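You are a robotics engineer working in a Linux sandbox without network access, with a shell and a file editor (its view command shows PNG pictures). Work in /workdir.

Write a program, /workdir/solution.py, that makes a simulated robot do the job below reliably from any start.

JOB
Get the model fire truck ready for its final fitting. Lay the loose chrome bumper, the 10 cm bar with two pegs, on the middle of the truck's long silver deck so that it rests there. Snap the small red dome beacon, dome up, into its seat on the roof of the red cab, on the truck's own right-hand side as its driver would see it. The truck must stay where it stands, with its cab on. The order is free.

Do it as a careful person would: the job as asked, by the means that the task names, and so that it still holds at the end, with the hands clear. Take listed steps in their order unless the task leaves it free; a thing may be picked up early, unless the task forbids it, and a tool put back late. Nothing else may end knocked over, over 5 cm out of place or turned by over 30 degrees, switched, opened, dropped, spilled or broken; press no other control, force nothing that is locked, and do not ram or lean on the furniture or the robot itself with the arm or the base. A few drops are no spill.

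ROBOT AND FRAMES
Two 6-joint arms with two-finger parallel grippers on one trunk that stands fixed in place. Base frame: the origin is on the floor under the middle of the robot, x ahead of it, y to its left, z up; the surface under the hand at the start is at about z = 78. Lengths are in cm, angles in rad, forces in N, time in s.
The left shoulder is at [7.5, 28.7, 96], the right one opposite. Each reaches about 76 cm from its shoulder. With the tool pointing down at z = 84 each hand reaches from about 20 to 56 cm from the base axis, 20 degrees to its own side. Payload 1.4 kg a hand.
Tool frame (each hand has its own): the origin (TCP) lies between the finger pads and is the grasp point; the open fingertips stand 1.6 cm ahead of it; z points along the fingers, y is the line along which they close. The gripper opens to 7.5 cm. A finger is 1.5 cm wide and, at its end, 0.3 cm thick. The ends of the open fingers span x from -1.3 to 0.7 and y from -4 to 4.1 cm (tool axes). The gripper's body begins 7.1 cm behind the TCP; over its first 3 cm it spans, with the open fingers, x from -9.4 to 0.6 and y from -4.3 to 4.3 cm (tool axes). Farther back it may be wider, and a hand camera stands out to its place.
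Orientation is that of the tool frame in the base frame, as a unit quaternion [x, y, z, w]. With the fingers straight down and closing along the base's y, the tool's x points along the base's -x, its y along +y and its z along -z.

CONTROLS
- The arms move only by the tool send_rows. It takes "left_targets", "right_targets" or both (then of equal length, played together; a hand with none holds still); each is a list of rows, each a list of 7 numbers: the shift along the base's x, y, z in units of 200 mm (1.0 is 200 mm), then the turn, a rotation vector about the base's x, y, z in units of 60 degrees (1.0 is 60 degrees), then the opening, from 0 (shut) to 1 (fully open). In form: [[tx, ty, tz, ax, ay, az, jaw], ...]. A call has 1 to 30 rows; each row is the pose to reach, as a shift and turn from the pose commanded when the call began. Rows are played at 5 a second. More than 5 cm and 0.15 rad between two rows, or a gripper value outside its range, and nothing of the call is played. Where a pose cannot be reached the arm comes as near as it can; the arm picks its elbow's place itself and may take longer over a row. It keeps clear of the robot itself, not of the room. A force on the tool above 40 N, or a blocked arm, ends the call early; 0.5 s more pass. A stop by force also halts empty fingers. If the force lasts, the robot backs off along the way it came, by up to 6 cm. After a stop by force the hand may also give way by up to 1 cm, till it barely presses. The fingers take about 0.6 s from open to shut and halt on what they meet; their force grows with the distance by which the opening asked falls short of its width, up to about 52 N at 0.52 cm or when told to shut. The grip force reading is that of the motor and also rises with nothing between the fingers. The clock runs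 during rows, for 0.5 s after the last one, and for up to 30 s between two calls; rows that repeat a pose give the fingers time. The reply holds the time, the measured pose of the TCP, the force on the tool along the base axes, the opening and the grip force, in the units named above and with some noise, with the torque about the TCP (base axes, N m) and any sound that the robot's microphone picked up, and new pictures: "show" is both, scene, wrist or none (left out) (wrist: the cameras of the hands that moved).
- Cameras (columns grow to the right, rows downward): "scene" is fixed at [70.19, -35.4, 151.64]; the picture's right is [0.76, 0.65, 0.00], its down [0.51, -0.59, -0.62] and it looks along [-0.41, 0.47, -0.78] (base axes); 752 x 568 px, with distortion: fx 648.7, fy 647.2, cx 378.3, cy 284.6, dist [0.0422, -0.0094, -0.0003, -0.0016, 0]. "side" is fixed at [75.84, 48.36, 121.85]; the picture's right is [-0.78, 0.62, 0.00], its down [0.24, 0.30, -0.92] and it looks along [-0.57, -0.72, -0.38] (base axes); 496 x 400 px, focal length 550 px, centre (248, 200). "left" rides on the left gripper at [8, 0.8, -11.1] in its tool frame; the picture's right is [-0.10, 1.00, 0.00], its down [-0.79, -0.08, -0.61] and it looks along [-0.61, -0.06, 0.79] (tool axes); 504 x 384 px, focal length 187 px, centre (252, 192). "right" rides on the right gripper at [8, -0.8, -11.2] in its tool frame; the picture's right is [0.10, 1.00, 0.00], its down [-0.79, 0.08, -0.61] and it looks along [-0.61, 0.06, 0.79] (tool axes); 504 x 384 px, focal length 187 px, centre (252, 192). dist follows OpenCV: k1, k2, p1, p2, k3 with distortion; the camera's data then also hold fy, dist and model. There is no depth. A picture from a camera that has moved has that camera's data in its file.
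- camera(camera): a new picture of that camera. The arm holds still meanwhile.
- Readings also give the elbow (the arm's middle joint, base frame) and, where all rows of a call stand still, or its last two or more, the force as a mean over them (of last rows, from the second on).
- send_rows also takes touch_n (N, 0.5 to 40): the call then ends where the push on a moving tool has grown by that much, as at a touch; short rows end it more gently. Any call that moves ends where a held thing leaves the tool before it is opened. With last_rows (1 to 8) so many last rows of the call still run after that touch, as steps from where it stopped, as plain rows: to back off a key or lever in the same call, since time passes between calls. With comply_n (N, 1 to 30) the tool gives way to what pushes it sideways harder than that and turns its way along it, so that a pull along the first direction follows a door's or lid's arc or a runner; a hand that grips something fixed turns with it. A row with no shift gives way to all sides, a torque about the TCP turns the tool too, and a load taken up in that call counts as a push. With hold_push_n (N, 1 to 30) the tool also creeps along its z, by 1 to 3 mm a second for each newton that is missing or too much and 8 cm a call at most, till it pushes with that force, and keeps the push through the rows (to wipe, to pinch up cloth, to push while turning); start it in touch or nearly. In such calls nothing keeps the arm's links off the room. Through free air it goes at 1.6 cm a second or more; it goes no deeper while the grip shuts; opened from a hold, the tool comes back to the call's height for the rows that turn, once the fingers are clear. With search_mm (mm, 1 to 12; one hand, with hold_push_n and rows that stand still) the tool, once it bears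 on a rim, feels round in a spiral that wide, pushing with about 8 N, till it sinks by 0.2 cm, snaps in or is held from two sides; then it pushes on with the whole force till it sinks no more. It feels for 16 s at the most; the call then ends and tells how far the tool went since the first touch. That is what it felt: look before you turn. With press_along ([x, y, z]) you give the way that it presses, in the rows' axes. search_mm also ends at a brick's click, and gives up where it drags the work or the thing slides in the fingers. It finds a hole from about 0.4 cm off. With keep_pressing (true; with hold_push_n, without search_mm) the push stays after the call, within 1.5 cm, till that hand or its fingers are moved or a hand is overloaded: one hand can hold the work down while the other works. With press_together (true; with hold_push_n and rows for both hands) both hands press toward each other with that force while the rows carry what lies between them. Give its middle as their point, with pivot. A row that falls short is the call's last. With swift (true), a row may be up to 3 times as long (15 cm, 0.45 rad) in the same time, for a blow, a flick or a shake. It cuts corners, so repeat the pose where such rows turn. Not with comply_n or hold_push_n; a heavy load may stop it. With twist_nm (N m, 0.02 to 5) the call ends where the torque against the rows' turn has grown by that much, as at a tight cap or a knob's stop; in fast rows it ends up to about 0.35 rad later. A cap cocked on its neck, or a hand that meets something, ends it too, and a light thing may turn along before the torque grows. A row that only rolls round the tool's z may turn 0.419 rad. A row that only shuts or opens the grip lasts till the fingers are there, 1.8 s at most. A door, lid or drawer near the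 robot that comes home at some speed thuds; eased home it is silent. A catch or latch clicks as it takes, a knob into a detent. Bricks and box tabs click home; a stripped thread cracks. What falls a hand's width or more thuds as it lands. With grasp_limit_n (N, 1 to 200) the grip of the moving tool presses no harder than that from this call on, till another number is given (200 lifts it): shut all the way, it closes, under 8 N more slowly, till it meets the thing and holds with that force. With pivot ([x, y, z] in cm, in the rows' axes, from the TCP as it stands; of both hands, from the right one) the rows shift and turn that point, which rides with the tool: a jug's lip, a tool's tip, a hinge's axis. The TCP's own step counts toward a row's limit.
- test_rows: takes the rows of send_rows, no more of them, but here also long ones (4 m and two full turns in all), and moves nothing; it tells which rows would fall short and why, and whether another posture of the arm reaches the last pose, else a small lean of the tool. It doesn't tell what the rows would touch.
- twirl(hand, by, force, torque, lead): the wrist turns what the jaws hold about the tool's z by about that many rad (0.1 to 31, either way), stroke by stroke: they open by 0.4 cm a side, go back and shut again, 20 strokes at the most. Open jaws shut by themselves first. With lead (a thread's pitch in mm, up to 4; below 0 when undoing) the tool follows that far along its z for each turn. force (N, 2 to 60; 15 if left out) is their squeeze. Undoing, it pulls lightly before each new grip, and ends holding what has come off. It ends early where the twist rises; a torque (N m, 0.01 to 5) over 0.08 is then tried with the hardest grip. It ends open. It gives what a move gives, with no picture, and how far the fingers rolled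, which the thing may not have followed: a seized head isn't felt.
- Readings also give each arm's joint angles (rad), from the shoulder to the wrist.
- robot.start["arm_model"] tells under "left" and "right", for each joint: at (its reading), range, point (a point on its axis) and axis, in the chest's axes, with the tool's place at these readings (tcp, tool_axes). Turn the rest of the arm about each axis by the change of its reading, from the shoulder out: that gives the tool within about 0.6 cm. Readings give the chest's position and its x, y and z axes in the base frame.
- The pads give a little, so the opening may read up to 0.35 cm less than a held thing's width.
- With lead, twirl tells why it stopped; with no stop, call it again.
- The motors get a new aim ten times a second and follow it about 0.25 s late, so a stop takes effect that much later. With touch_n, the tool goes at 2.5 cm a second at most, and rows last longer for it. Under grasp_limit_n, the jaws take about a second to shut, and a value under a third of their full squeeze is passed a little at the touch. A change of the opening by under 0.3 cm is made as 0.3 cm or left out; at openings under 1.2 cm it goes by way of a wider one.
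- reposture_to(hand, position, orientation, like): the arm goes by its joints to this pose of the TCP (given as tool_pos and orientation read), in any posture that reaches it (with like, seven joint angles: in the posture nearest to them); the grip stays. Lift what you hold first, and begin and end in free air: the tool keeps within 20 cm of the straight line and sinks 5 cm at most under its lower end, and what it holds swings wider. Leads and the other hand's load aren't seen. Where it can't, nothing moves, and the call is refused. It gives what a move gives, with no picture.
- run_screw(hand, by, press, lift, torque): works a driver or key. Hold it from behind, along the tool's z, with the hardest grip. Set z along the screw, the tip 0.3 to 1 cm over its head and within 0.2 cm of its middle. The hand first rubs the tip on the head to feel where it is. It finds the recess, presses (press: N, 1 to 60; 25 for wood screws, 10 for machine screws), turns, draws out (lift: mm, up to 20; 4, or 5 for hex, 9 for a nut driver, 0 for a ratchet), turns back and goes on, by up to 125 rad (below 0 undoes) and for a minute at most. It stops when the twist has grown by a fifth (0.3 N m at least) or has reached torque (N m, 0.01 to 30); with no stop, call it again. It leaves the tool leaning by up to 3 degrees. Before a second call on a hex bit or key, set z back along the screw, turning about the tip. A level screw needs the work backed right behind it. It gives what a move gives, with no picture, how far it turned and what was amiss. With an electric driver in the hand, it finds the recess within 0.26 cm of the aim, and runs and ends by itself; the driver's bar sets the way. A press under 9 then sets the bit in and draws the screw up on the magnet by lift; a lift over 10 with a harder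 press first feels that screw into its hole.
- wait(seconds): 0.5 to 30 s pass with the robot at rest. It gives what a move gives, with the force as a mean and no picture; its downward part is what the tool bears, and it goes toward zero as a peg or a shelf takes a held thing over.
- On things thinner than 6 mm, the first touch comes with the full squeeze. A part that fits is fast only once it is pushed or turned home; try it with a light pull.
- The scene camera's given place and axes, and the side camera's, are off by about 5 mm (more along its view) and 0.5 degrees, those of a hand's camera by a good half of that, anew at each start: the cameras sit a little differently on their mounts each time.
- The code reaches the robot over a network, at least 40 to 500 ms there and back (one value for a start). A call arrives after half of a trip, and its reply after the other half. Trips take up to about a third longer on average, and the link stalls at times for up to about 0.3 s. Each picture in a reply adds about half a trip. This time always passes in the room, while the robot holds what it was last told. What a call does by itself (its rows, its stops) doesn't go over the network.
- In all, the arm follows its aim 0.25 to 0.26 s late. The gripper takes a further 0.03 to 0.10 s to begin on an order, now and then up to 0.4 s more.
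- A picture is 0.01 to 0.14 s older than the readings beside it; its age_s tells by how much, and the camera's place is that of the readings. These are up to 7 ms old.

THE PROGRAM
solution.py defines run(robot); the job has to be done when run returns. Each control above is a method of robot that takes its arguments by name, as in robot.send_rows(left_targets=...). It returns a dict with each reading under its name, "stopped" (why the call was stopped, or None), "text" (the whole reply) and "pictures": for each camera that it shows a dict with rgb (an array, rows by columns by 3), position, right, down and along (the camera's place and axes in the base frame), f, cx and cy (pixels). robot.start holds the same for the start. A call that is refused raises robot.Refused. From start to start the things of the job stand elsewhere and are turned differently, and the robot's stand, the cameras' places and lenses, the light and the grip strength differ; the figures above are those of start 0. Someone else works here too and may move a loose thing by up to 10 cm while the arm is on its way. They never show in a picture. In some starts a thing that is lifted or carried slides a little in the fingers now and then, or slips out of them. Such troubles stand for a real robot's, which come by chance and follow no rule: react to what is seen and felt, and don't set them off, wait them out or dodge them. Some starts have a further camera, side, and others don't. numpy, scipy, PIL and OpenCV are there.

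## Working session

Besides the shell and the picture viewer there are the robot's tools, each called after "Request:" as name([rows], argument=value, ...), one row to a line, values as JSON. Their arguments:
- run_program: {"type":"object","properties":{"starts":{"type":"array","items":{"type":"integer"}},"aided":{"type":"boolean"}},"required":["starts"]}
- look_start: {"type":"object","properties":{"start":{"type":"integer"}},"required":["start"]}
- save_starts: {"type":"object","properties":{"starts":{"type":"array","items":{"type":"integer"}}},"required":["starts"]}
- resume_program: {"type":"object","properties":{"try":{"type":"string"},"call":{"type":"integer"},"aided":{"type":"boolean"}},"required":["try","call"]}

Start 0 reads:
time_s: 0.0
left_tool_pos: [25.9, 8.27, 98.76]
left_orientation: [0.002, 1.0, -0.004, -0.002]
left_wrist_force: [0.0, -0.1, 0.4]
left_moment: [0.0, 0.0, 0.0]
left_gripper_width: 7.51
left_grasp_force: 0.0
left_joint angles: [0.726, 0.202, 0.0, 1.573, 1.363, 1.562, 0.723]
left_elbow: [11.5, 25.08, 121.91]
right_tool_pos: [28.38, -17.44, 102.78]
right_orientation: [0.0, 1.0, 0.005, 0.0]
right_wrist_force: [-0.2, -0.9, 0.7]
right_moment: [0.0, 0.01, -0.02]
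right_gripper_width: 7.51
right_grasp_force: 0.0
right_joint angles: [0.433, 0.103, 0.0, 1.527, 1.508, 1.562, 0.433]
right_elbow: [10.31, -28.01, 122.31]
chest position: [0.01, -0.01, 96.0]
chest axes: [[1.0, -0.0002, 0.0], [0.0002, 1.0, 0.0], [0.0, 0.0, 1.0]]
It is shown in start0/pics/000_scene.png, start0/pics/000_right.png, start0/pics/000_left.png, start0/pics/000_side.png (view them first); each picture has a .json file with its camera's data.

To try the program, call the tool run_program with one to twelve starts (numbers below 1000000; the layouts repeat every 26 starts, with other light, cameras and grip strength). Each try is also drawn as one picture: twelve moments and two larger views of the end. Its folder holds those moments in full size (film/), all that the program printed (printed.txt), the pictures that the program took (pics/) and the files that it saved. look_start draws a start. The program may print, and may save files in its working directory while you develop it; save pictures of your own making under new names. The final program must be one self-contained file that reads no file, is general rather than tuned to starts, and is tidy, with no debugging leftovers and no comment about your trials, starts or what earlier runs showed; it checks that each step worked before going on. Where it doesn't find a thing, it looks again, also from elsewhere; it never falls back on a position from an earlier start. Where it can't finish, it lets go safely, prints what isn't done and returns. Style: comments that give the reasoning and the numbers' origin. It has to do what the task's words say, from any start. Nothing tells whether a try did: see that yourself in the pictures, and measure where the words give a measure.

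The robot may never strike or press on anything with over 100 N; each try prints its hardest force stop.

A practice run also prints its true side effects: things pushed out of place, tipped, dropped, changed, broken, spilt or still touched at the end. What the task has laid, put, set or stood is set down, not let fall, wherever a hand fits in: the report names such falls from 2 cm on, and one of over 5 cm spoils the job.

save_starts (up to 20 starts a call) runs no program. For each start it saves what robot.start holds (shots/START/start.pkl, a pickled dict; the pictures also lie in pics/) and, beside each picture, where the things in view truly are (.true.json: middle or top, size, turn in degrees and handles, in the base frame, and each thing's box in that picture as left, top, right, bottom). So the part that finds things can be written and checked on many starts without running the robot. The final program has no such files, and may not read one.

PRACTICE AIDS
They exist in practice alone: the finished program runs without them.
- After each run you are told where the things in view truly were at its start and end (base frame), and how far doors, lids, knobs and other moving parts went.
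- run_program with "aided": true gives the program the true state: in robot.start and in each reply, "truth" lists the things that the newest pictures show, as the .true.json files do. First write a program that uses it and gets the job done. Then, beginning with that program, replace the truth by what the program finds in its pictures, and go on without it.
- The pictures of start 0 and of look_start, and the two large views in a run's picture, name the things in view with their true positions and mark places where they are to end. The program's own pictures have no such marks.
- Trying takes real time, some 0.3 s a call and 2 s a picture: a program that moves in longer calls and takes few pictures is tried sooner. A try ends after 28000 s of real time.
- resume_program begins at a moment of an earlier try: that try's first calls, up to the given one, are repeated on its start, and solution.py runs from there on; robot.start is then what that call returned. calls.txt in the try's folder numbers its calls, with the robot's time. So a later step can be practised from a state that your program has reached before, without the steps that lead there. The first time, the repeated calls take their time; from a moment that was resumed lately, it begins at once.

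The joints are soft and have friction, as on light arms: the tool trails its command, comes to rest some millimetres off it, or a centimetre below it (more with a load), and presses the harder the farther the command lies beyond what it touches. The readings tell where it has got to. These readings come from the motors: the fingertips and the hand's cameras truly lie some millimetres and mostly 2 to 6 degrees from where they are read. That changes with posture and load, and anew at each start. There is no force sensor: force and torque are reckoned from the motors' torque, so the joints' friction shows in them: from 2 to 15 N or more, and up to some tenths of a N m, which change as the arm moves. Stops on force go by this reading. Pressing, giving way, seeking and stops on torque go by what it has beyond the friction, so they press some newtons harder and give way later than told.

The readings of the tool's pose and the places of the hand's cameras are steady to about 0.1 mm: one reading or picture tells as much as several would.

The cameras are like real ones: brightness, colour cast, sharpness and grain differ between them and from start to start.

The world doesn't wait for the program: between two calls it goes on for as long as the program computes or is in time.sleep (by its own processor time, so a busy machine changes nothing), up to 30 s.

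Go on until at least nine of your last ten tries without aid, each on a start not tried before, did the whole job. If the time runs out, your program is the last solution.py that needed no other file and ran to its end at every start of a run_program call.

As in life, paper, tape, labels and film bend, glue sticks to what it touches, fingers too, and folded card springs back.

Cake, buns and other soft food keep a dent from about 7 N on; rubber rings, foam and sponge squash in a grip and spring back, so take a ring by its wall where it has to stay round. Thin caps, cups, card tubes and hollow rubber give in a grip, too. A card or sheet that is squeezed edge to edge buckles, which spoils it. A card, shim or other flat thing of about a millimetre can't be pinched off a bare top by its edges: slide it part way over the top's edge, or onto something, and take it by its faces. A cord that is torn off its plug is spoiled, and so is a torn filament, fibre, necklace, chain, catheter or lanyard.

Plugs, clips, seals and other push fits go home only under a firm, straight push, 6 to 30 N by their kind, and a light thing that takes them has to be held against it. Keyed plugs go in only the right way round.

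```bash
cd /workdir; ls -laR . | head -50; cat start0/pics/*.json; nproc; free -g; python3 -c "import cv2, scipy, numpy; print(cv2.__version__, scipy.__version__, numpy.__version__)"
```

```text
.:
total 16
drwxr-xr-x  4 agent agent 4096 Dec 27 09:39 .
drwxr-xr-x 22 root  root  4096 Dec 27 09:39 ..
drwxr-xr-x  2 agent agent 4096 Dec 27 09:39 pics
drwxr-xr-x  3 agent agent 4096 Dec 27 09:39 start0

./pics:
total 8
drwxr-xr-x 2 agent agent 4096 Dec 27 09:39 .
drwxr-xr-x 4 agent agent 4096 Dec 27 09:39 ..

./start0:
total 12
drwxr-xr-x 3 agent agent 4096 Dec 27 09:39 .
drwxr-xr-x 4 agent agent 4096 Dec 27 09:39 ..
drwxr-xr-x 2 agent agent 4096 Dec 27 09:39 pics

./start0/pics:
total 1524
drwxr-xr-x 2 agent agent   4096 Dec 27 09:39 .
drwxr-xr-x 3 agent agent   4096 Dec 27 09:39 ..
-rw-r--r-- 1 agent agent    195 Jan  1  1970 000_left.json
-rw-r--r-- 1 agent agent 261379 Jan  1  1970 000_left.png
-rw-r--r-- 1 agent agent    197 Jan  1  1970 000_right.json
-rw-r--r-- 1 agent agent 303659 Jan  1  1970 000_right.png
-rw-r--r-- 1 agent agent    274 Jan  1  1970 000_scene.json
-rw-r--r-- 1 agent agent 640165 Jan  1  1970 000_scene.png
-rw-r--r-- 1 agent agent    195 Jan  1  1970 000_side.json
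-rw-r--r-- 1 agent agent 319831 Jan  1  1970 000_side.png
{"position": [17.96, 9.22, 109.89], "right": [0.1002, 0.995, -0.0086], "down": [0.7889, -0.0742, 0.6099], "along": [0.6063, -0.0679, -0.7924], "f": 187.2, "cx": 252.0, "cy": 192.0, "age_s": 0.02}{"position": [20.34, -18.24, 113.85], "right": [-0.0978, 0.9952, 0.0111], "down": [0.7873, 0.0706, 0.6125], "along": [0.6087, 0.0687, -0.7904], "f": 187.2, "cx": 252.0, "cy": 192.0, "age_s": 0.043}{"position": [70.19, -35.4, 151.64], "right": [0.7596, 0.6504, 0.0], "down": [0.5078, -0.593, -0.6249], "along": [-0.4064, 0.4746, -0.7807], "f": 648.7, "cx": 378.3, "cy": 284.6, "fy": 647.2, "dist": [0.0422, -0.0094, -0.0003, -0.0016, 0], "model": "radial", "age_s": 0.026}{"position": [75.84, 48.36, 121.85], "right": [-0.7845, 0.6201, 0.0], "down": [0.2386, 0.3019, -0.923], "along": [-0.5724, -0.7241, -0.3848], "f": 549.5, "cx": 248.0, "cy": 200.0, "age_s": 0.053}2
               total        used        free      shared  buff/cache   available
Mem:               3           0           3           0           0           3
Swap:              0           0           0
4.12.0 1.16.1 2.3.5
```

View /workdir/start0/pics/000_scene.png

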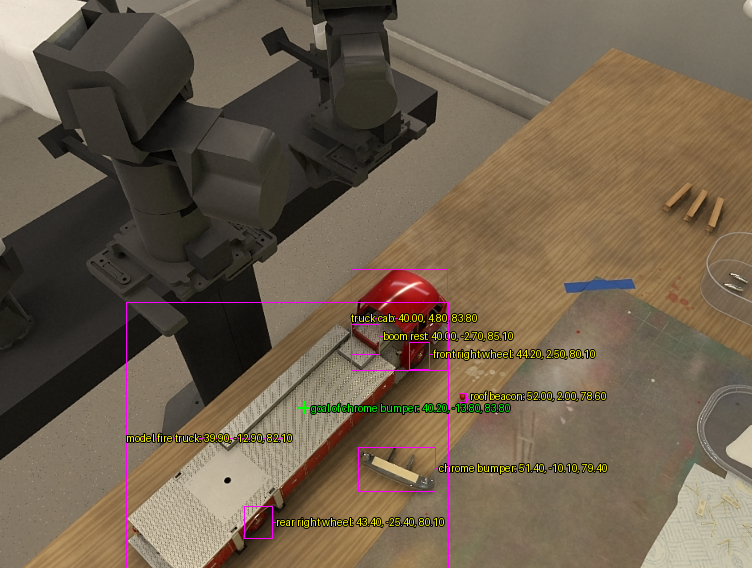

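View /workdir/start0/pics/000_right.png

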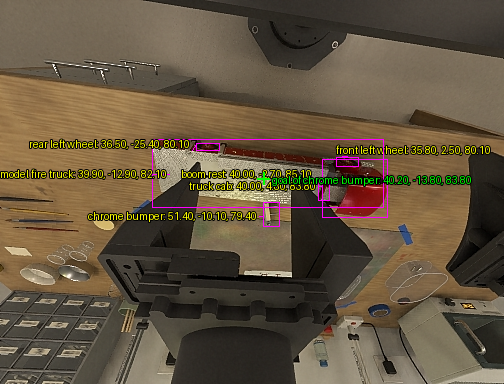

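View /workdir/start0/pics/000_left.png

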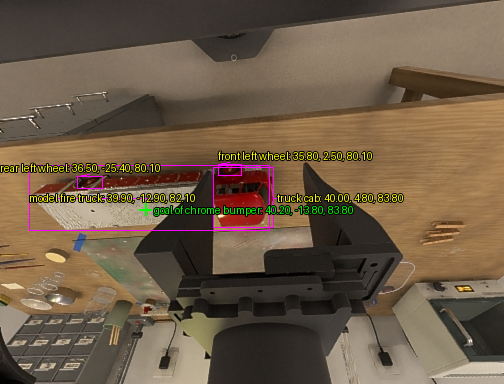

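View /workdir/start0/pics/000_side.png

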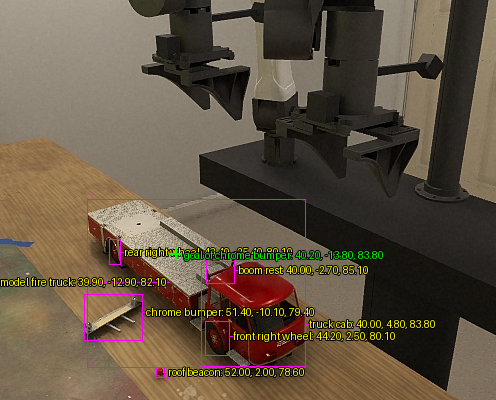

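Request:
save_starts(starts=[0,1,2,3,4,5,6,7,8,9,10,11,12,13,14,15,16,17,18,19])

```text
shots/0: start.pkl, pics/000_scene.true.json, pics/000_right.true.json, pics/000_left.true.json, pics/000_side.true.json
shots/1: start.pkl, pics/000_scene.true.json, pics/000_right.true.json, pics/000_left.true.json, pics/000_side.true.json
shots/2: start.pkl, pics/000_scene.true.json, pics/000_right.true.json, pics/000_left.true.json, pics/000_side.true.json
shots/3: start.pkl, pics/000_scene.true.json, pics/000_right.true.json, pics/000_left.true.json, pics/000_side.true.json
shots/4: start.pkl, pics/000_scene.true.json, pics/000_right.true.json, pics/000_left.true.json, pics/000_side.true.json
shots/5: start.pkl, pics/000_scene.true.json, pics/000_right.true.json, pics/000_left.true.json, pics/000_side.true.json
shots/6: start.pkl, pics/000_scene.true.json, pics/000_right.true.json, pics/000_left.true.json, pics/000_side.true.json
shots/7: start.pkl, pics/000_scene.true.json, pics/000_right.true.json, pics/000_left.true.json, pics/000_side.true.json
shots/8: start.pkl, pics/000_scene.true.json, pics/000_right.true.json, pics/000_left.true.json, pics/000_side.true.json
shots/9: start.pkl, pics/000_scene.true.json, pics/000_right.true.json, pics/000_left.true.json, pics/000_side.true.json
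shots/10: start.pkl, pics/000_scene.true.json, pics/000_right.true.json, pics/000_left.true.json, pics/000_side.true.json
shots/11: start.pkl, pics/000_scene.true.json, pics/000_right.true.json, pics/000_left.true.json, pics/000_side.true.json
shots/12: start.pkl, pics/000_scene.true.json, pics/000_right.true.json, pics/000_left.true.json, pics/000_side.true.json
shots/13: start.pkl, pics/000_scene.true.json, pics/000_right.true.json, pics/000_left.true.json, pics/000_side.true.json
shots/14: start.pkl, pics/000_scene.true.json, pics/000_right.true.json, pics/000_left.true.json, pics/000_side.true.json
shots/15: start.pkl, pics/000_scene.true.json, pics/000_right.true.json, pics/000_left.true.json, pics/000_side.true.json
shots/16: start.pkl, pics/000_scene.true.json, pics/000_right.true.json, pics/000_left.true.json, pics/000_side.true.json
shots/17: start.pkl, pics/000_scene.true.json, pics/000_right.true.json, pics/000_left.true.json, pics/000_side.true.json
shots/18: start.pkl, pics/000_scene.true.json, pics/000_right.true.json, pics/000_left.true.json, pics/000_side.true.json
shots/19: start.pkl, pics/000_scene.true.json, pics/000_right.true.json, pics/000_left.true.json, pics/000_side.true.json
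```

```bash
cd /workdir; ls -R shots/0 shots/1; for f in shots/0/pics/*.true.json; do echo $f; cat $f; echo; done; python3 -c "
import pickle
d=pickle.load(open('shots/0/start.pkl','rb'))
for k,v in d.items():
    if k=='pictures':
        for c,p in v.items(): print(c,{a:(b if a!='rgb' else b.shape) for a,b in p.items()})
    else: print(k,repr(v))
"
```

```text
shots/0:
pics
start.pkl

shots/0/pics:
000_left.json
000_left.png
000_left.true.json
000_right.json
000_right.png
000_right.true.json
000_scene.json
000_scene.png
000_scene.true.json
000_side.json
000_side.png
000_side.true.json

shots/1:
pics
start.pkl

shots/1/pics:
000_left.json
000_left.png
000_left.true.json
000_right.json
000_right.png
000_right.true.json
000_scene.json
000_scene.png
000_scene.true.json
000_side.json
000_side.png
000_side.true.json
shots/0/pics/000_left.true.json
{"time_s": 0.0, "things": [{"name": "chrome bumper", "centre": [51.4, -10.1, 79.4], "size": [3.7, 9.6, 2.5], "yaw": 105.0, "tilt": 2, "foot_top_z": [78.0, 80.8]}, {"name": "truck deck", "top": [40.2, -13.8, 83.8], "size": [15.0, 5.0], "yaw": -90.0}, {"name": "truck cab", "centre": [40.0, 4.8, 83.8], "size": [11.1, 9.9, 7.6], "yaw": -90.0, "tilt": 0, "foot_top_z": [80.0, 87.6], "box": [213, 167, 273, 227]}, {"name": "front left wheel", "centre": [35.8, 2.5, 80.1], "moves": "turns", "axis": [1.0, 0.0, 0.0], "pivot": [35.8, 2.5, 80.1], "now": -0.0, "shut_open": [0.0, 360.0], "box": [218, 164, 241, 175]}, {"name": "boom rest", "centre": [40.0, -2.7, 85.1], "size": [0.3, 4.2, 2.7], "yaw": -90.0, "tilt": 0, "foot_top_z": [83.8, 86.5]}, {"name": "model fire truck", "centre": [39.9, -12.9, 82.1], "size": [45.2, 10.1, 6.6], "yaw": -90.0, "tilt": 0, "foot_top_z": [78.7, 85.4], "box": [29, 165, 269, 230]}, {"name": "rear left wheel", "centre":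 [36.5, -25.4, 80.1], "moves": "turns", "axis": [1.0, 0.0, 0.0], "pivot": [36.5, -25.4, 80.1], "now": -0.0, "shut_open": [0.0, 360.0], "box": [77, 176, 102, 188]}, {"name": "front right wheel", "centre": [44.2, 2.5, 80.1], "moves": "turns", "axis": [1.0, 0.0, 0.0], "pivot": [44.2, 2.5, 80.1], "now": -0.0, "shut_open": [0.0, 360.0]}, {"name": "rear right wheel", "centre": [43.4, -25.4, 80.1], "moves": "turns", "axis": [1.0, 0.0, 0.0], "pivot": [43.4, -25.4, 80.1], "now": -0.0, "shut_open": [0.0, 360.0]}, {"name": "roof beacon", "centre": [52.0, 2.0, 78.6], "size": [0.9, 0.9, 1.2], "yaw": -90.0, "tilt": 0, "foot_top_z": [78.0, 79.2]}]}
shots/0/pics/000_right.true.json
{"time_s": 0.0, "things": [{"name": "chrome bumper", "centre": [51.4, -10.1, 79.4], "size": [3.7, 9.6, 2.5], "yaw": 105.0, "tilt": 2, "foot_top_z": [78.0, 80.8], "box": [263, 202, 279, 226]}, {"name": "truck deck", "top": [40.2, -13.8, 83.8], "size": [15.0, 5.0], "yaw": -90.0}, {"name": "truck cab", "centre": [40.0, 4.8, 83.8], "size": [11.1, 9.9, 7.6], "yaw": -90.0, "tilt": 0, "foot_top_z": [80.0, 87.6], "box": [322, 159, 387, 217]}, {"name": "front left wheel", "centre": [35.8, 2.5, 80.1], "moves": "turns", "axis": [1.0, 0.0, 0.0], "pivot": [35.8, 2.5, 80.1], "now": -0.0, "shut_open": [0.0, 360.0], "box": [336, 157, 358, 166]}, {"name": "boom rest", "centre": [40.0, -2.7, 85.1], "size": [0.3, 4.2, 2.7], "yaw": -90.0, "tilt": 0, "foot_top_z": [83.8, 86.5], "box": [318, 181, 329, 200]}, {"name": "model fire truck", "centre": [39.9, -12.9, 82.1], "size": [45.2, 10.1, 6.6], "yaw": -90.0, "tilt": 0, "foot_top_z": [78.7, 85.4], "box": [152, 139, 383, 207]}, {"name": "rear left wheel", "centre": [36.5, -25.4, 80.1], "moves": "turns", "axis": [1.0, 0.0, 0.0], "pivot": [36.5, -25.4, 80.1], "now": -0.0, "shut_open":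 [0.0, 360.0], "box": [196, 143, 219, 150]}, {"name": "front right wheel", "centre": [44.2, 2.5, 80.1], "moves": "turns", "axis": [1.0, 0.0, 0.0], "pivot": [44.2, 2.5, 80.1], "now": -0.0, "shut_open": [0.0, 360.0]}, {"name": "rear right wheel", "centre": [43.4, -25.4, 80.1], "moves": "turns", "axis": [1.0, 0.0, 0.0], "pivot": [43.4, -25.4, 80.1], "now": -0.0, "shut_open": [0.0, 360.0]}, {"name": "roof beacon", "centre": [52.0, 2.0, 78.6], "size": [0.9, 0.9, 1.2], "yaw": -90.0, "tilt": 0, "foot_top_z": [78.0, 79.2]}]}
shots/0/pics/000_scene.true.json
{"time_s": 0.0, "things": [{"name": "chrome bumper", "centre": [51.4, -10.1, 79.4], "size": [3.7, 9.6, 2.5], "yaw": 105.0, "tilt": 2, "foot_top_z": [78.0, 80.8], "box": [358, 447, 435, 491]}, {"name": "truck deck", "top": [40.2, -13.8, 83.8], "size": [15.0, 5.0], "yaw": -90.0}, {"name": "truck cab", "centre": [40.0, 4.8, 83.8], "size": [11.1, 9.9, 7.6], "yaw": -90.0, "tilt": 0, "foot_top_z": [80.0, 87.6], "box": [351, 269, 447, 370]}, {"name": "front left wheel", "centre": [35.8, 2.5, 80.1], "moves": "turns", "axis": [1.0, 0.0, 0.0], "pivot": [35.8, 2.5, 80.1], "now": -0.0, "shut_open": [0.0, 360.0]}, {"name": "boom rest", "centre": [40.0, -2.7, 85.1], "size": [0.3, 4.2, 2.7], "yaw": -90.0, "tilt": 0, "foot_top_z": [83.8, 86.5], "box": [351, 324, 379, 354]}, {"name": "model fire truck", "centre": [39.9, -12.9, 82.1], "size": [45.2, 10.1, 6.6], "yaw": -90.0, "tilt": 0, "foot_top_z": [78.7, 85.4], "box": [126, 302, 448, 572]}, {"name": "rear left wheel", "centre": [36.5, -25.4, 80.1], "moves": "turns", "axis": [1.0, 0.0, 0.0], "pivot": [36.5, -25.4, 80.1], "now": -0.0, "shut_open": [0.0, 360.0]}, {"name": "front right wheel", "centre": [44.2, 2.5, 80.1], "moves": "turns", "axis": [1.0, 0.0, 0.0], "pivot": [44.2, 2.5, 80.1], "now":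 -0.0, "shut_open": [0.0, 360.0], "box": [409, 342, 429, 369]}, {"name": "rear right wheel", "centre": [43.4, -25.4, 80.1], "moves": "turns", "axis": [1.0, 0.0, 0.0], "pivot": [43.4, -25.4, 80.1], "now": -0.0, "shut_open": [0.0, 360.0], "box": [244, 506, 272, 538]}, {"name": "roof beacon", "centre": [52.0, 2.0, 78.6], "size": [0.9, 0.9, 1.2], "yaw": -90.0, "tilt": 0, "foot_top_z": [78.0, 79.2], "box": [459, 393, 466, 402]}]}
shots/0/pics/000_side.true.json
{"time_s": 0.0, "things": [{"name": "chrome bumper", "centre": [51.4, -10.1, 79.4], "size": [3.7, 9.6, 2.5], "yaw": 105.0, "tilt": 2, "foot_top_z": [78.0, 80.8], "box": [84, 294, 142, 340]}, {"name": "truck deck", "top": [40.2, -13.8, 83.8], "size": [15.0, 5.0], "yaw": -90.0}, {"name": "truck cab", "centre": [40.0, 4.8, 83.8], "size": [11.1, 9.9, 7.6], "yaw": -90.0, "tilt": 0, "foot_top_z": [80.0, 87.6], "box": [201, 261, 305, 366]}, {"name": "front left wheel", "centre": [35.8, 2.5, 80.1], "moves": "turns", "axis": [1.0, 0.0, 0.0], "pivot": [35.8, 2.5, 80.1], "now": -0.0, "shut_open": [0.0, 360.0]}, {"name": "boom rest", "centre": [40.0, -2.7, 85.1], "size": [0.3, 4.2, 2.7], "yaw": -90.0, "tilt": 0, "foot_top_z": [83.8, 86.5], "box": [206, 259, 234, 283]}, {"name": "model fire truck", "centre": [39.9, -12.9, 82.1], "size": [45.2, 10.1, 6.6], "yaw": -90.0, "tilt": 0, "foot_top_z": [78.7, 85.4], "box": [87, 199, 305, 367]}, {"name": "rear left wheel", "centre": [36.5, -25.4, 80.1], "moves": "turns", "axis": [1.0, 0.0, 0.0], "pivot": [36.5, -25.4, 80.1], "now": -0.0, "shut_open": [0.0, 360.0]}, {"name": "front right wheel", "centre": [44.2, 2.5, 80.1], "moves": "turns", "axis": [1.0, 0.0, 0.0], "pivot": [44.2, 2.5, 80.1], "now": -0.0, "shut_open": [0.0, 360.0], "box": [205, 321, 229, 355]}, {"name": "rear right wheel", "centre":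 [43.4, -25.4, 80.1], "moves": "turns", "axis": [1.0, 0.0, 0.0], "pivot": [43.4, -25.4, 80.1], "now": -0.0, "shut_open": [0.0, 360.0], "box": [109, 239, 120, 264]}, {"name": "roof beacon", "centre": [52.0, 2.0, 78.6], "size": [0.9, 0.9, 1.2], "yaw": -90.0, "tilt": 0, "foot_top_z": [78.0, 79.2], "box": [156, 367, 164, 377]}]}
stopped None
text 'time_s: 0.0\nleft_tool_pos: [25.9, 8.27, 98.76]\nleft_orientation: [0.002, 1.0, -0.004, -0.002]\nleft_wrist_force: [0.0, -0.1, 0.4]\nleft_moment: [0.0, 0.0, 0.0]\nleft_gripper_width: 7.51\nleft_grasp_force: 0.0\nleft_joint angles: [0.726, 0.202, 0.0, 1.573, 1.363, 1.562, 0.723]\nleft_elbow: [11.5, 25.08, 121.91]\nright_tool_pos: [28.38, -17.44, 102.78]\nright_orientation: [0.0, 1.0, 0.005, 0.0]\nright_wrist_force: [-0.2, -0.9, 0.7]\nright_moment: [0.0, 0.01, -0.02]\nright_gripper_width: 7.51\nright_grasp_force: 0.0\nright_joint angles: [0.433, 0.103, 0.0, 1.527, 1.508, 1.562, 0.433]\nright_elbow: [10.31, -28.01, 122.31]\nchest position: [0.01, -0.01, 96.0]\nchest axes: [[1.0, -0.0002, 0.0], [0.0002, 1.0, 0.0], [0.0, 0.0, 1.0]]'
time_s 0.0
left_tool_pos [25.9, 8.27, 98.76]
left_orientation [0.002, 1.0, -0.004, -0.002]
left_wrist_force [0.0, -0.1, 0.4]
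left_moment [0.0, 0.0, 0.0]
left_gripper_width 7.51
left_grasp_force 0.0
left_joint angles [0.726, 0.202, 0.0, 1.573, 1.363, 1.562, 0.723]
left_elbow [11.5, 25.08, 121.91]
right_tool_pos [28.38, -17.44, 102.78]
right_orientation [0.0, 1.0, 0.005, 0.0]
right_wrist_force [-0.2, -0.9, 0.7]
right_moment [0.0, 0.01, -0.02]
right_gripper_width 7.51
right_grasp_force 0.0
right_joint angles [0.433, 0.103, 0.0, 1.527, 1.508, 1.562, 0.433]
right_elbow [10.31, -28.01, 122.31]
chest position [0.01, -0.01, 96.0]
chest axes [[1.0, -0.0002, 0.0], [0.0002, 1.0, 0.0], [0.0, 0.0, 1.0]]
scene {'position': array([ 70.19, -35.4 , 151.64]), 'right': array([0.7596, 0.6504, 0.    ]), 'down': array([ 0.5078, -0.593 , -0.6249]), 'along': array([-0.4064,  0.4746, -0.7807]), 'f': 648.7, 'cx': 378.3, 'cy': 284.6, 'fy': 647.2, 'dist': array([ 0.0422, -0.0094, -0.0003, -0.0016,  0.    ]), 'model': 'radial', 'age_s': 0.026, 'rgb': (568, 752, 3)}
right {'position': array([ 20.34, -18.24, 113.85]), 'right': array([-0.0978,  0.9952,  0.0111]), 'down': array([0.7873, 0.0706, 0.6125]), 'along': array([ 0.6087,  0.0687, -0.7904]), 'f': 187.2, 'cx': 252.0, 'cy': 192.0, 'age_s': 0.043, 'rgb': (384, 504, 3)}
left {'position': array([ 17.96,   9.22, 109.89]), 'right': array([ 0.1002,  0.995 , -0.0086]), 'down': array([ 0.7889, -0.0742,  0.6099]), 'along': array([ 0.6063, -0.0679, -0.7924]), 'f': 187.2, 'cx': 252.0, 'cy': 192.0, 'age_s': 0.02, 'rgb': (384, 504, 3)}
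side {'position': array([ 75.84,  48.36, 121.85]), 'right': array([-0.7845,  0.6201,  0.    ]), 'down': array([ 0.2386,  0.3019, -0.923 ]), 'along': array([-0.5724, -0.7241, -0.3848]), 'f': 549.5, 'cx': 248.0, 'cy': 200.0, 'age_s': 0.053, 'rgb': (400, 496, 3)}
arm_model {'left': {'at': [0.72588, 0.20228, 0.0, 1.57237, 1.36293, 1.56172, 0.72274], 'range': [[-2.58309, 3.01942], [-1.53589, 2.05949], [0.0, 0.0], [0.03491, 3.05433], [-1.53589, 1.53589], [0.03491, 3.10669], [-2.05949, 2.05949]], 'point': [[6.0, 30.0, -4.09], [7.49, 28.67, 0.0], [7.49, 28.67, 0.0], [11.46, 25.15, 25.86], [30.32, 8.42, 26.78], [33.29, 5.78, 19.39], [30.33, 8.37, 15.85]], 'axis': [[0.0, 0.0, -1.0], [0.6638, 0.7479, 0.0], [0.0, 0.0, 0.0], [0.6638, 0.7479, 0.0], [0.6638, 0.7479, 0.0], [0.7479, -0.6638, 0.004], [0.0031, 0.0094, 1.0]], 'slides': [False, False, False, False, False, False, False], 'tcp': [25.89, 8.26, 2.76], 'tool_axes': [[-1.0, 0.0032, 0.003], [0.0032, 1.0, -0.0094], [-0.0031, -0.0094, -1.0]]}, 'right': {'at': [0.43319, 0.10228, 0.0, 1.52681, 1.50814, 1.56155, 0.43302], 'range': [[-2.58309, 3.01942], [-1.53589, 2.05949], [0.0, 0.0], [0.03491, 3.05433], [-1.53589, 1.53589], [0.03491, 3.10669], [-2.05949, 2.05949]], 'point': [[6.0, -30.0, -4.09], [7.81, -29.16, 0.0], [7.81, -29.16, 0.0], [10.26, -28.03, 26.26], [32.78, -17.61, 30.82], [36.39, -15.94, 23.44], [32.81, -17.56, 19.89]], 'axis': [[0.0, 0.0, 1.0], [-0.4198, 0.9076, 0.0], [0.0, 0.0, 0.0], [-0.4198, 0.9076, 0.0], [-0.4198, 0.9076, 0.0], [-0.9076, -0.4198, -0.0043], [0.0, 0.0101, -0.9999]], 'slides': [False, False, False, False, False, False, False], 'tcp': [28.41, -17.43, 6.79], 'tool_axes': [[-1.0, -0.0003, 0.0], [-0.0003, 0.9999, 0.0101], [0.0, 0.0101, -0.9999]]}}
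```

Request:
save_starts(starts=[20,21,22,23,24,25,26,27,28,29,30,31,32,33,34,35,36,37,38,39])

```text
shots/20: start.pkl, pics/000_scene.true.json, pics/000_right.true.json, pics/000_left.true.json, pics/000_side.true.json
shots/21: start.pkl, pics/000_scene.true.json, pics/000_right.true.json, pics/000_left.true.json, pics/000_side.true.json
shots/22: start.pkl, pics/000_scene.true.json, pics/000_right.true.json, pics/000_left.true.json, pics/000_side.true.json
shots/23: start.pkl, pics/000_scene.true.json, pics/000_right.true.json, pics/000_left.true.json, pics/000_side.true.json
shots/24: start.pkl, pics/000_scene.true.json, pics/000_right.true.json, pics/000_left.true.json, pics/000_side.true.json
shots/25: start.pkl, pics/000_scene.true.json, pics/000_right.true.json, pics/000_left.true.json, pics/000_side.true.json
shots/26: start.pkl, pics/000_scene.true.json, pics/000_right.true.json, pics/000_left.true.json, pics/000_side.true.json
shots/27: start.pkl, pics/000_scene.true.json, pics/000_right.true.json, pics/000_left.true.json, pics/000_side.true.json
shots/28: start.pkl, pics/000_scene.true.json, pics/000_right.true.json, pics/000_left.true.json, pics/000_side.true.json
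shots/29: start.pkl, pics/000_scene.true.json, pics/000_right.true.json, pics/000_left.true.json, pics/000_side.true.json
shots/30: start.pkl, pics/000_scene.true.json, pics/000_right.true.json, pics/000_left.true.json, pics/000_side.true.json
shots/31: start.pkl, pics/000_scene.true.json, pics/000_right.true.json, pics/000_left.true.json, pics/000_side.true.json
shots/32: start.pkl, pics/000_scene.true.json, pics/000_right.true.json, pics/000_left.true.json, pics/000_side.true.json
shots/33: start.pkl, pics/000_scene.true.json, pics/000_right.true.json, pics/000_left.true.json, pics/000_side.true.json
shots/34: start.pkl, pics/000_scene.true.json, pics/000_right.true.json, pics/000_left.true.json, pics/000_side.true.json
shots/35: start.pkl, pics/000_scene.true.json, pics/000_right.true.json, pics/000_left.true.json, pics/000_side.true.json
shots/36: start.pkl, pics/000_scene.true.json, pics/000_right.true.json, pics/000_left.true.json, pics/000_side.true.json
shots/37: start.pkl, pics/000_scene.true.json, pics/000_right.true.json, pics/000_left.true.json, pics/000_side.true.json
shots/38: start.pkl, pics/000_scene.true.json, pics/000_right.true.json, pics/000_left.true.json, pics/000_side.true.json
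shots/39: start.pkl, pics/000_scene.true.json, pics/000_right.true.json, pics/000_left.true.json, pics/000_side.true.json
```

```bash
cd /workdir; mkdir -p dev; cat > dev/list.py <<'E'
import pickle, json, glob, numpy as np
for s in range(40):
    d=pickle.load(open(f'shots/{s}/start.pkl','rb'))
    T={}
    for f in glob.glob(f'shots/{s}/pics/*.true.json'):
        for t in json.load(open(f))['things']: T[t['name']]=t
    b=T.get('chrome bumper'); k=T.get('roof beacon'); c=T.get('truck cab'); dk=T.get('truck deck')
    print(s,'bump',b['centre'],b['yaw'],b['tilt'],b['foot_top_z'],'bea',k['centre'],k['yaw'],k['tilt'],'cab',c['centre'],c['yaw'],'deck',dk['top'],list(d['pictures']), np.round(d['pictures']['scene']['position']), len(T))
E
python3 dev/list.py
python3 - <<'E'
from PIL import Image
ims=[Image.open(f'/workdir/shots/{s}/pics/000_scene.png').convert('RGB') for s in range(12)]
W=Image.new('RGB',(500*4,378*3))
for i,im in enumerate(ims): W.paste(im.resize((500,378)),((i%4)*500,(i//4)*378))
W.save('/workdir/dev/m.png')
E
```

```text
0 bump [51.4, -10.1, 79.4] 105.0 2 [78.0, 80.8] bea [52.0, 2.0, 78.6] -90.0 0 cab [40.0, 4.8, 83.8] -90.0 deck [40.2, -13.8, 83.8] ['scene', 'right', 'left', 'side'] [ 70. -35. 152.] 10
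1 bump [56.3, -9.4, 79.2] 9.0 0 [78.0, 80.5] bea [57.0, 7.0, 78.6] -90.0 0 cab [45.0, 9.8, 83.8] -90.0 deck [45.2, -8.8, 83.8] ['scene', 'right', 'left', 'side'] [ 85.  -8. 153.] 10
2 bump [52.1, -7.6, 79.4] 147.0 3 [77.9, 80.8] bea [52.0, 7.0, 78.6] -90.0 0 cab [40.0, 9.8, 83.8] -90.0 deck [40.2, -8.8, 83.8] ['scene', 'right', 'left', 'side'] [ 70. -56. 155.] 13
3 bump [51.8, -5.8, 79.4] -123.0 3 [77.9, 80.8] bea [52.0, 7.0, 78.6] -90.0 0 cab [40.0, 9.8, 83.8] -90.0 deck [40.2, -8.8, 83.8] ['scene', 'right', 'left', 'side'] [ 92.   9. 141.] 10
4 bump [55.9, -24.8, 79.2] 24.0 0 [78.0, 80.5] bea [57.0, 7.0, 78.6] -90.0 0 cab [45.0, 9.8, 83.8] -90.0 deck [45.2, -8.8, 83.8] ['scene', 'right', 'left', 'side'] [ 89. -32. 159.] 11
5 bump [51.8, -8.2, 79.4] 76.0 2 [78.0, 80.8] bea [52.0, 12.0, 78.6] -90.0 0 cab [40.0, 14.8, 83.8] -90.0 deck [40.2, -3.8, 83.8] ['scene', 'right', 'left', 'side'] [ 85. -12. 157.] 14
6 bump [58.6, -26.6, 79.3] -3.0 2 [78.0, 80.6] bea [57.0, 7.0, 78.6] -90.0 0 cab [45.0, 9.8, 83.8] -90.0 deck [45.2, -8.8, 83.8] ['scene', 'right', 'left', 'side'] [ 82. -39. 162.] 11
7 bump [56.9, 0.3, 79.4] -93.0 2 [78.0, 80.8] bea [57.0, 12.0, 78.6] -90.0 0 cab [45.0, 14.8, 83.8] -90.0 deck [45.2, -3.8, 83.8] ['scene', 'right', 'left', 'side'] [109.  -1. 138.] 11
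8 bump [57.3, -5.2, 79.2] -8.0 0 [78.0, 80.5] bea [57.0, 7.0, 78.6] -90.0 0 cab [45.0, 9.8, 83.8] -90.0 deck [45.2, -8.8, 83.8] ['scene', 'right', 'left', 'side'] [ 70.  57. 130.] 10
9 bump [52.1, -12.0, 79.4] 139.0 3 [77.9, 80.9] bea [52.0, 12.0, 78.6] -90.0 0 cab [40.0, 14.8, 83.8] -90.0 deck [40.2, -3.8, 83.8] ['scene', 'right', 'left', 'side'] [ 25. -57. 161.] 13
10 bump [57.3, -10.0, 79.3] 146.0 5 [77.8, 80.9] bea [57.0, 7.0, 78.6] -90.0 0 cab [45.0, 9.8, 83.8] -90.0 deck [45.2, -8.8, 83.8] ['scene', 'right', 'left', 'side'] [110.  -6. 135.] 11
11 bump [51.5, -19.3, 79.2] -30.0 0 [78.0, 80.5] bea [52.0, 12.0, 78.6] -90.0 0 cab [40.0, 14.8, 83.8] -90.0 deck [40.2, -3.8, 83.8] ['scene', 'right', 'left', 'side'] [ 40. -64. 157.] 14
12 bump [54.3, -23.0, 79.2] 10.0 0 [78.0, 80.5] bea [57.0, 7.0, 78.6] -90.0 0 cab [45.0, 9.8, 83.8] -90.0 deck [45.2, -8.8, 83.8] ['scene', 'right', 'left', 'side'] [ 94. -65. 184.] 11
13 bump [50.1, -6.1, 79.2] 161.0 0 [78.0, 80.5] bea [52.0, 7.0, 78.6] -90.0 0 cab [40.0, 9.8, 83.8] -90.0 deck [40.2, -8.8, 83.8] ['scene', 'right', 'left', 'side'] [ 94.   9. 140.] 13
14 bump [56.1, -26.8, 79.2] -155.0 0 [78.0, 80.5] bea [57.0, 7.0, 78.6] -90.0 0 cab [45.0, 9.8, 83.8] -90.0 deck [45.2, -8.8, 83.8] ['scene', 'right', 'left', 'side'] [ 66.  42. 147.] 11
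15 bump [52.4, -13.3, 79.3] 148.0 5 [77.8, 80.9] bea [52.0, 2.0, 78.6] -90.0 0 cab [40.0, 4.8, 83.8] -90.0 deck [40.2, -13.8, 83.8] ['scene', 'right', 'left', 'side'] [ 83. -32. 146.] 10
16 bump [57.0, -20.8, 79.4] -149.0 3 [77.9, 80.8] bea [57.0, 7.0, 78.6] -90.0 0 cab [45.0, 9.8, 83.8] -90.0 deck [45.2, -8.8, 83.8] ['scene', 'right', 'left', 'side'] [106.   4. 140.] 11
17 bump [62.8, -12.3, 79.2] 173.0 0 [78.0, 80.5] bea [62.0, 12.0, 78.6] -90.0 0 cab [50.0, 14.8, 83.8] -90.0 deck [50.2, -3.8, 83.8] ['scene', 'right', 'left', 'side'] [ 57. -92. 179.] 10
18 bump [52.4, -20.5, 79.4] 152.0 4 [77.9, 80.8] bea [52.0, 7.0, 78.6] -90.0 0 cab [40.0, 9.8, 83.8] -90.0 deck [40.2, -8.8, 83.8] ['scene', 'right', 'left', 'side'] [ 32. -64. 160.] 11
19 bump [51.6, -29.4, 79.2] -173.0 0 [78.0, 80.5] bea [52.0, 2.0, 78.6] -90.0 0 cab [40.0, 4.8, 83.8] -90.0 deck [40.2, -13.8, 83.8] ['scene', 'right', 'left', 'side'] [ 75. -94. 176.] 11
20 bump [56.6, -19.3, 79.4] 124.0 2 [77.9, 80.8] bea [57.0, 12.0, 78.6] -90.0 0 cab [45.0, 14.8, 83.8] -90.0 deck [45.2, -3.8, 83.8] ['scene', 'right', 'left', 'side'] [ 55.  43. 153.] 11
21 bump [58.5, -15.2, 79.3] 5.0 2 [78.0, 80.6] bea [57.0, 12.0, 78.6] -90.0 0 cab [45.0, 14.8, 83.8] -90.0 deck [45.2, -3.8, 83.8] ['scene', 'right', 'left', 'side'] [ 86. -82. 174.] 12
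22 bump [56.7, -16.0, 79.4] -63.0 3 [78.0, 80.9] bea [57.0, 7.0, 78.6] -90.0 0 cab [45.0, 9.8, 83.8] -90.0 deck [45.2, -8.8, 83.8] ['scene', 'right', 'left', 'side'] [  8. -53. 159.] 11
23 bump [57.4, -19.8, 79.2] 20.0 0 [78.0, 80.5] bea [57.0, 12.0, 78.6] -90.0 0 cab [45.0, 14.8, 83.8] -90.0 deck [45.2, -3.8, 83.8] ['scene', 'right', 'left', 'side'] [ 32. -59. 161.] 11
24 bump [53.1, -16.5, 79.3] -5.0 2 [78.0, 80.6] bea [52.0, 12.0, 78.6] -90.0 0 cab [40.0, 14.8, 83.8] -90.0 deck [40.2, -3.8, 83.8] ['scene', 'right', 'left', 'side'] [ 85.  16. 152.] 14
25 bump [51.7, -18.1, 79.4] -110.0 2 [78.0, 80.8] bea [52.0, 2.0, 78.6] -90.0 0 cab [40.0, 4.8, 83.8] -90.0 deck [40.2, -13.8, 83.8] ['scene', 'right', 'left', 'side'] [ 79. -54. 153.] 11
26 bump [51.4, -10.1, 79.4] 105.0 2 [78.0, 80.8] bea [52.0, 2.0, 78.6] -90.0 0 cab [40.0, 4.8, 83.8] -90.0 deck [40.2, -13.8, 83.8] ['scene', 'right', 'left', 'side'] [ 96.  10. 132.] 10
27 bump [56.3, -9.4, 79.2] 9.0 0 [78.0, 80.5] bea [57.0, 7.0, 78.6] -90.0 0 cab [45.0, 9.8, 83.8] -90.0 deck [45.2, -8.8, 83.8] ['scene', 'right', 'left', 'side'] [ 88. -51. 147.] 11
28 bump [52.1, -7.6, 79.4] 147.0 3 [77.9, 80.8] bea [52.0, 7.0, 78.6] -90.0 0 cab [40.0, 9.8, 83.8] -90.0 deck [40.2, -8.8, 83.8] ['scene', 'right', 'left', 'side'] [ 90. -46. 145.] 13
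29 bump [51.8, -5.8, 79.4] -123.0 3 [77.9, 80.8] bea [52.0, 7.0, 78.6] -90.0 0 cab [40.0, 9.8, 83.8] -90.0 deck [40.2, -8.8, 83.8] ['scene', 'right', 'left', 'side'] [ 98.  12. 138.] 13
30 bump [55.8, -24.8, 79.2] 24.0 0 [78.0, 80.5] bea [57.0, 7.0, 78.6] -90.0 0 cab [45.0, 9.8, 83.8] -90.0 deck [45.2, -8.8, 83.8] ['scene', 'right', 'left', 'side'] [ 59. -66. 158.] 9
31 bump [51.8, -8.2, 79.4] 76.0 2 [78.0, 80.8] bea [52.0, 12.0, 78.6] -90.0 0 cab [40.0, 14.8, 83.8] -90.0 deck [40.2, -3.8, 83.8] ['scene', 'right', 'left', 'side'] [ 88.  -7. 155.] 14
32 bump [58.6, -26.6, 79.3] -3.0 2 [78.0, 80.6] bea [57.0, 7.0, 78.6] -90.0 0 cab [45.0, 9.8, 83.8] -90.0 deck [45.2, -8.8, 83.8] ['scene', 'right', 'left', 'side'] [ 55. -61. 162.] 11
33 bump [56.9, 0.3, 79.4] -93.0 2 [78.0, 80.8] bea [57.0, 12.0, 78.6] -90.0 0 cab [45.0, 14.8, 83.8] -90.0 deck [45.2, -3.8, 83.8] ['scene', 'right', 'left', 'side'] [ 97.   3. 152.] 11
34 bump [57.3, -5.2, 79.2] -8.0 0 [78.0, 80.5] bea [57.0, 7.0, 78.6] -90.0 0 cab [45.0, 9.8, 83.8] -90.0 deck [45.2, -8.8, 83.8] ['scene', 'right', 'left', 'side'] [ 13. -50. 160.] 11
35 bump [52.1, -12.0, 79.4] 139.0 3 [77.9, 80.9] bea [52.0, 12.0, 78.6] -90.0 0 cab [40.0, 14.8, 83.8] -90.0 deck [40.2, -3.8, 83.8] ['scene', 'right', 'left', 'side'] [ 11. -75. 187.] 13Traceback (most recent call last):
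  File "/workdir/dev/list.py", line 8, in <module>
    print(s,'bump',b['centre'],b['yaw'],b['tilt'],b['foot_top_z'],'bea',k['centre'],k['yaw'],k['tilt'],'cab',c['centre'],c['yaw'],'deck',dk['top'],list(d['pictures']), np.round(d['pictures']['scene']['position']), len(T))
                                                                        ~^^^^^^^^^^
TypeError: 'NoneType' object is not subscriptable
```

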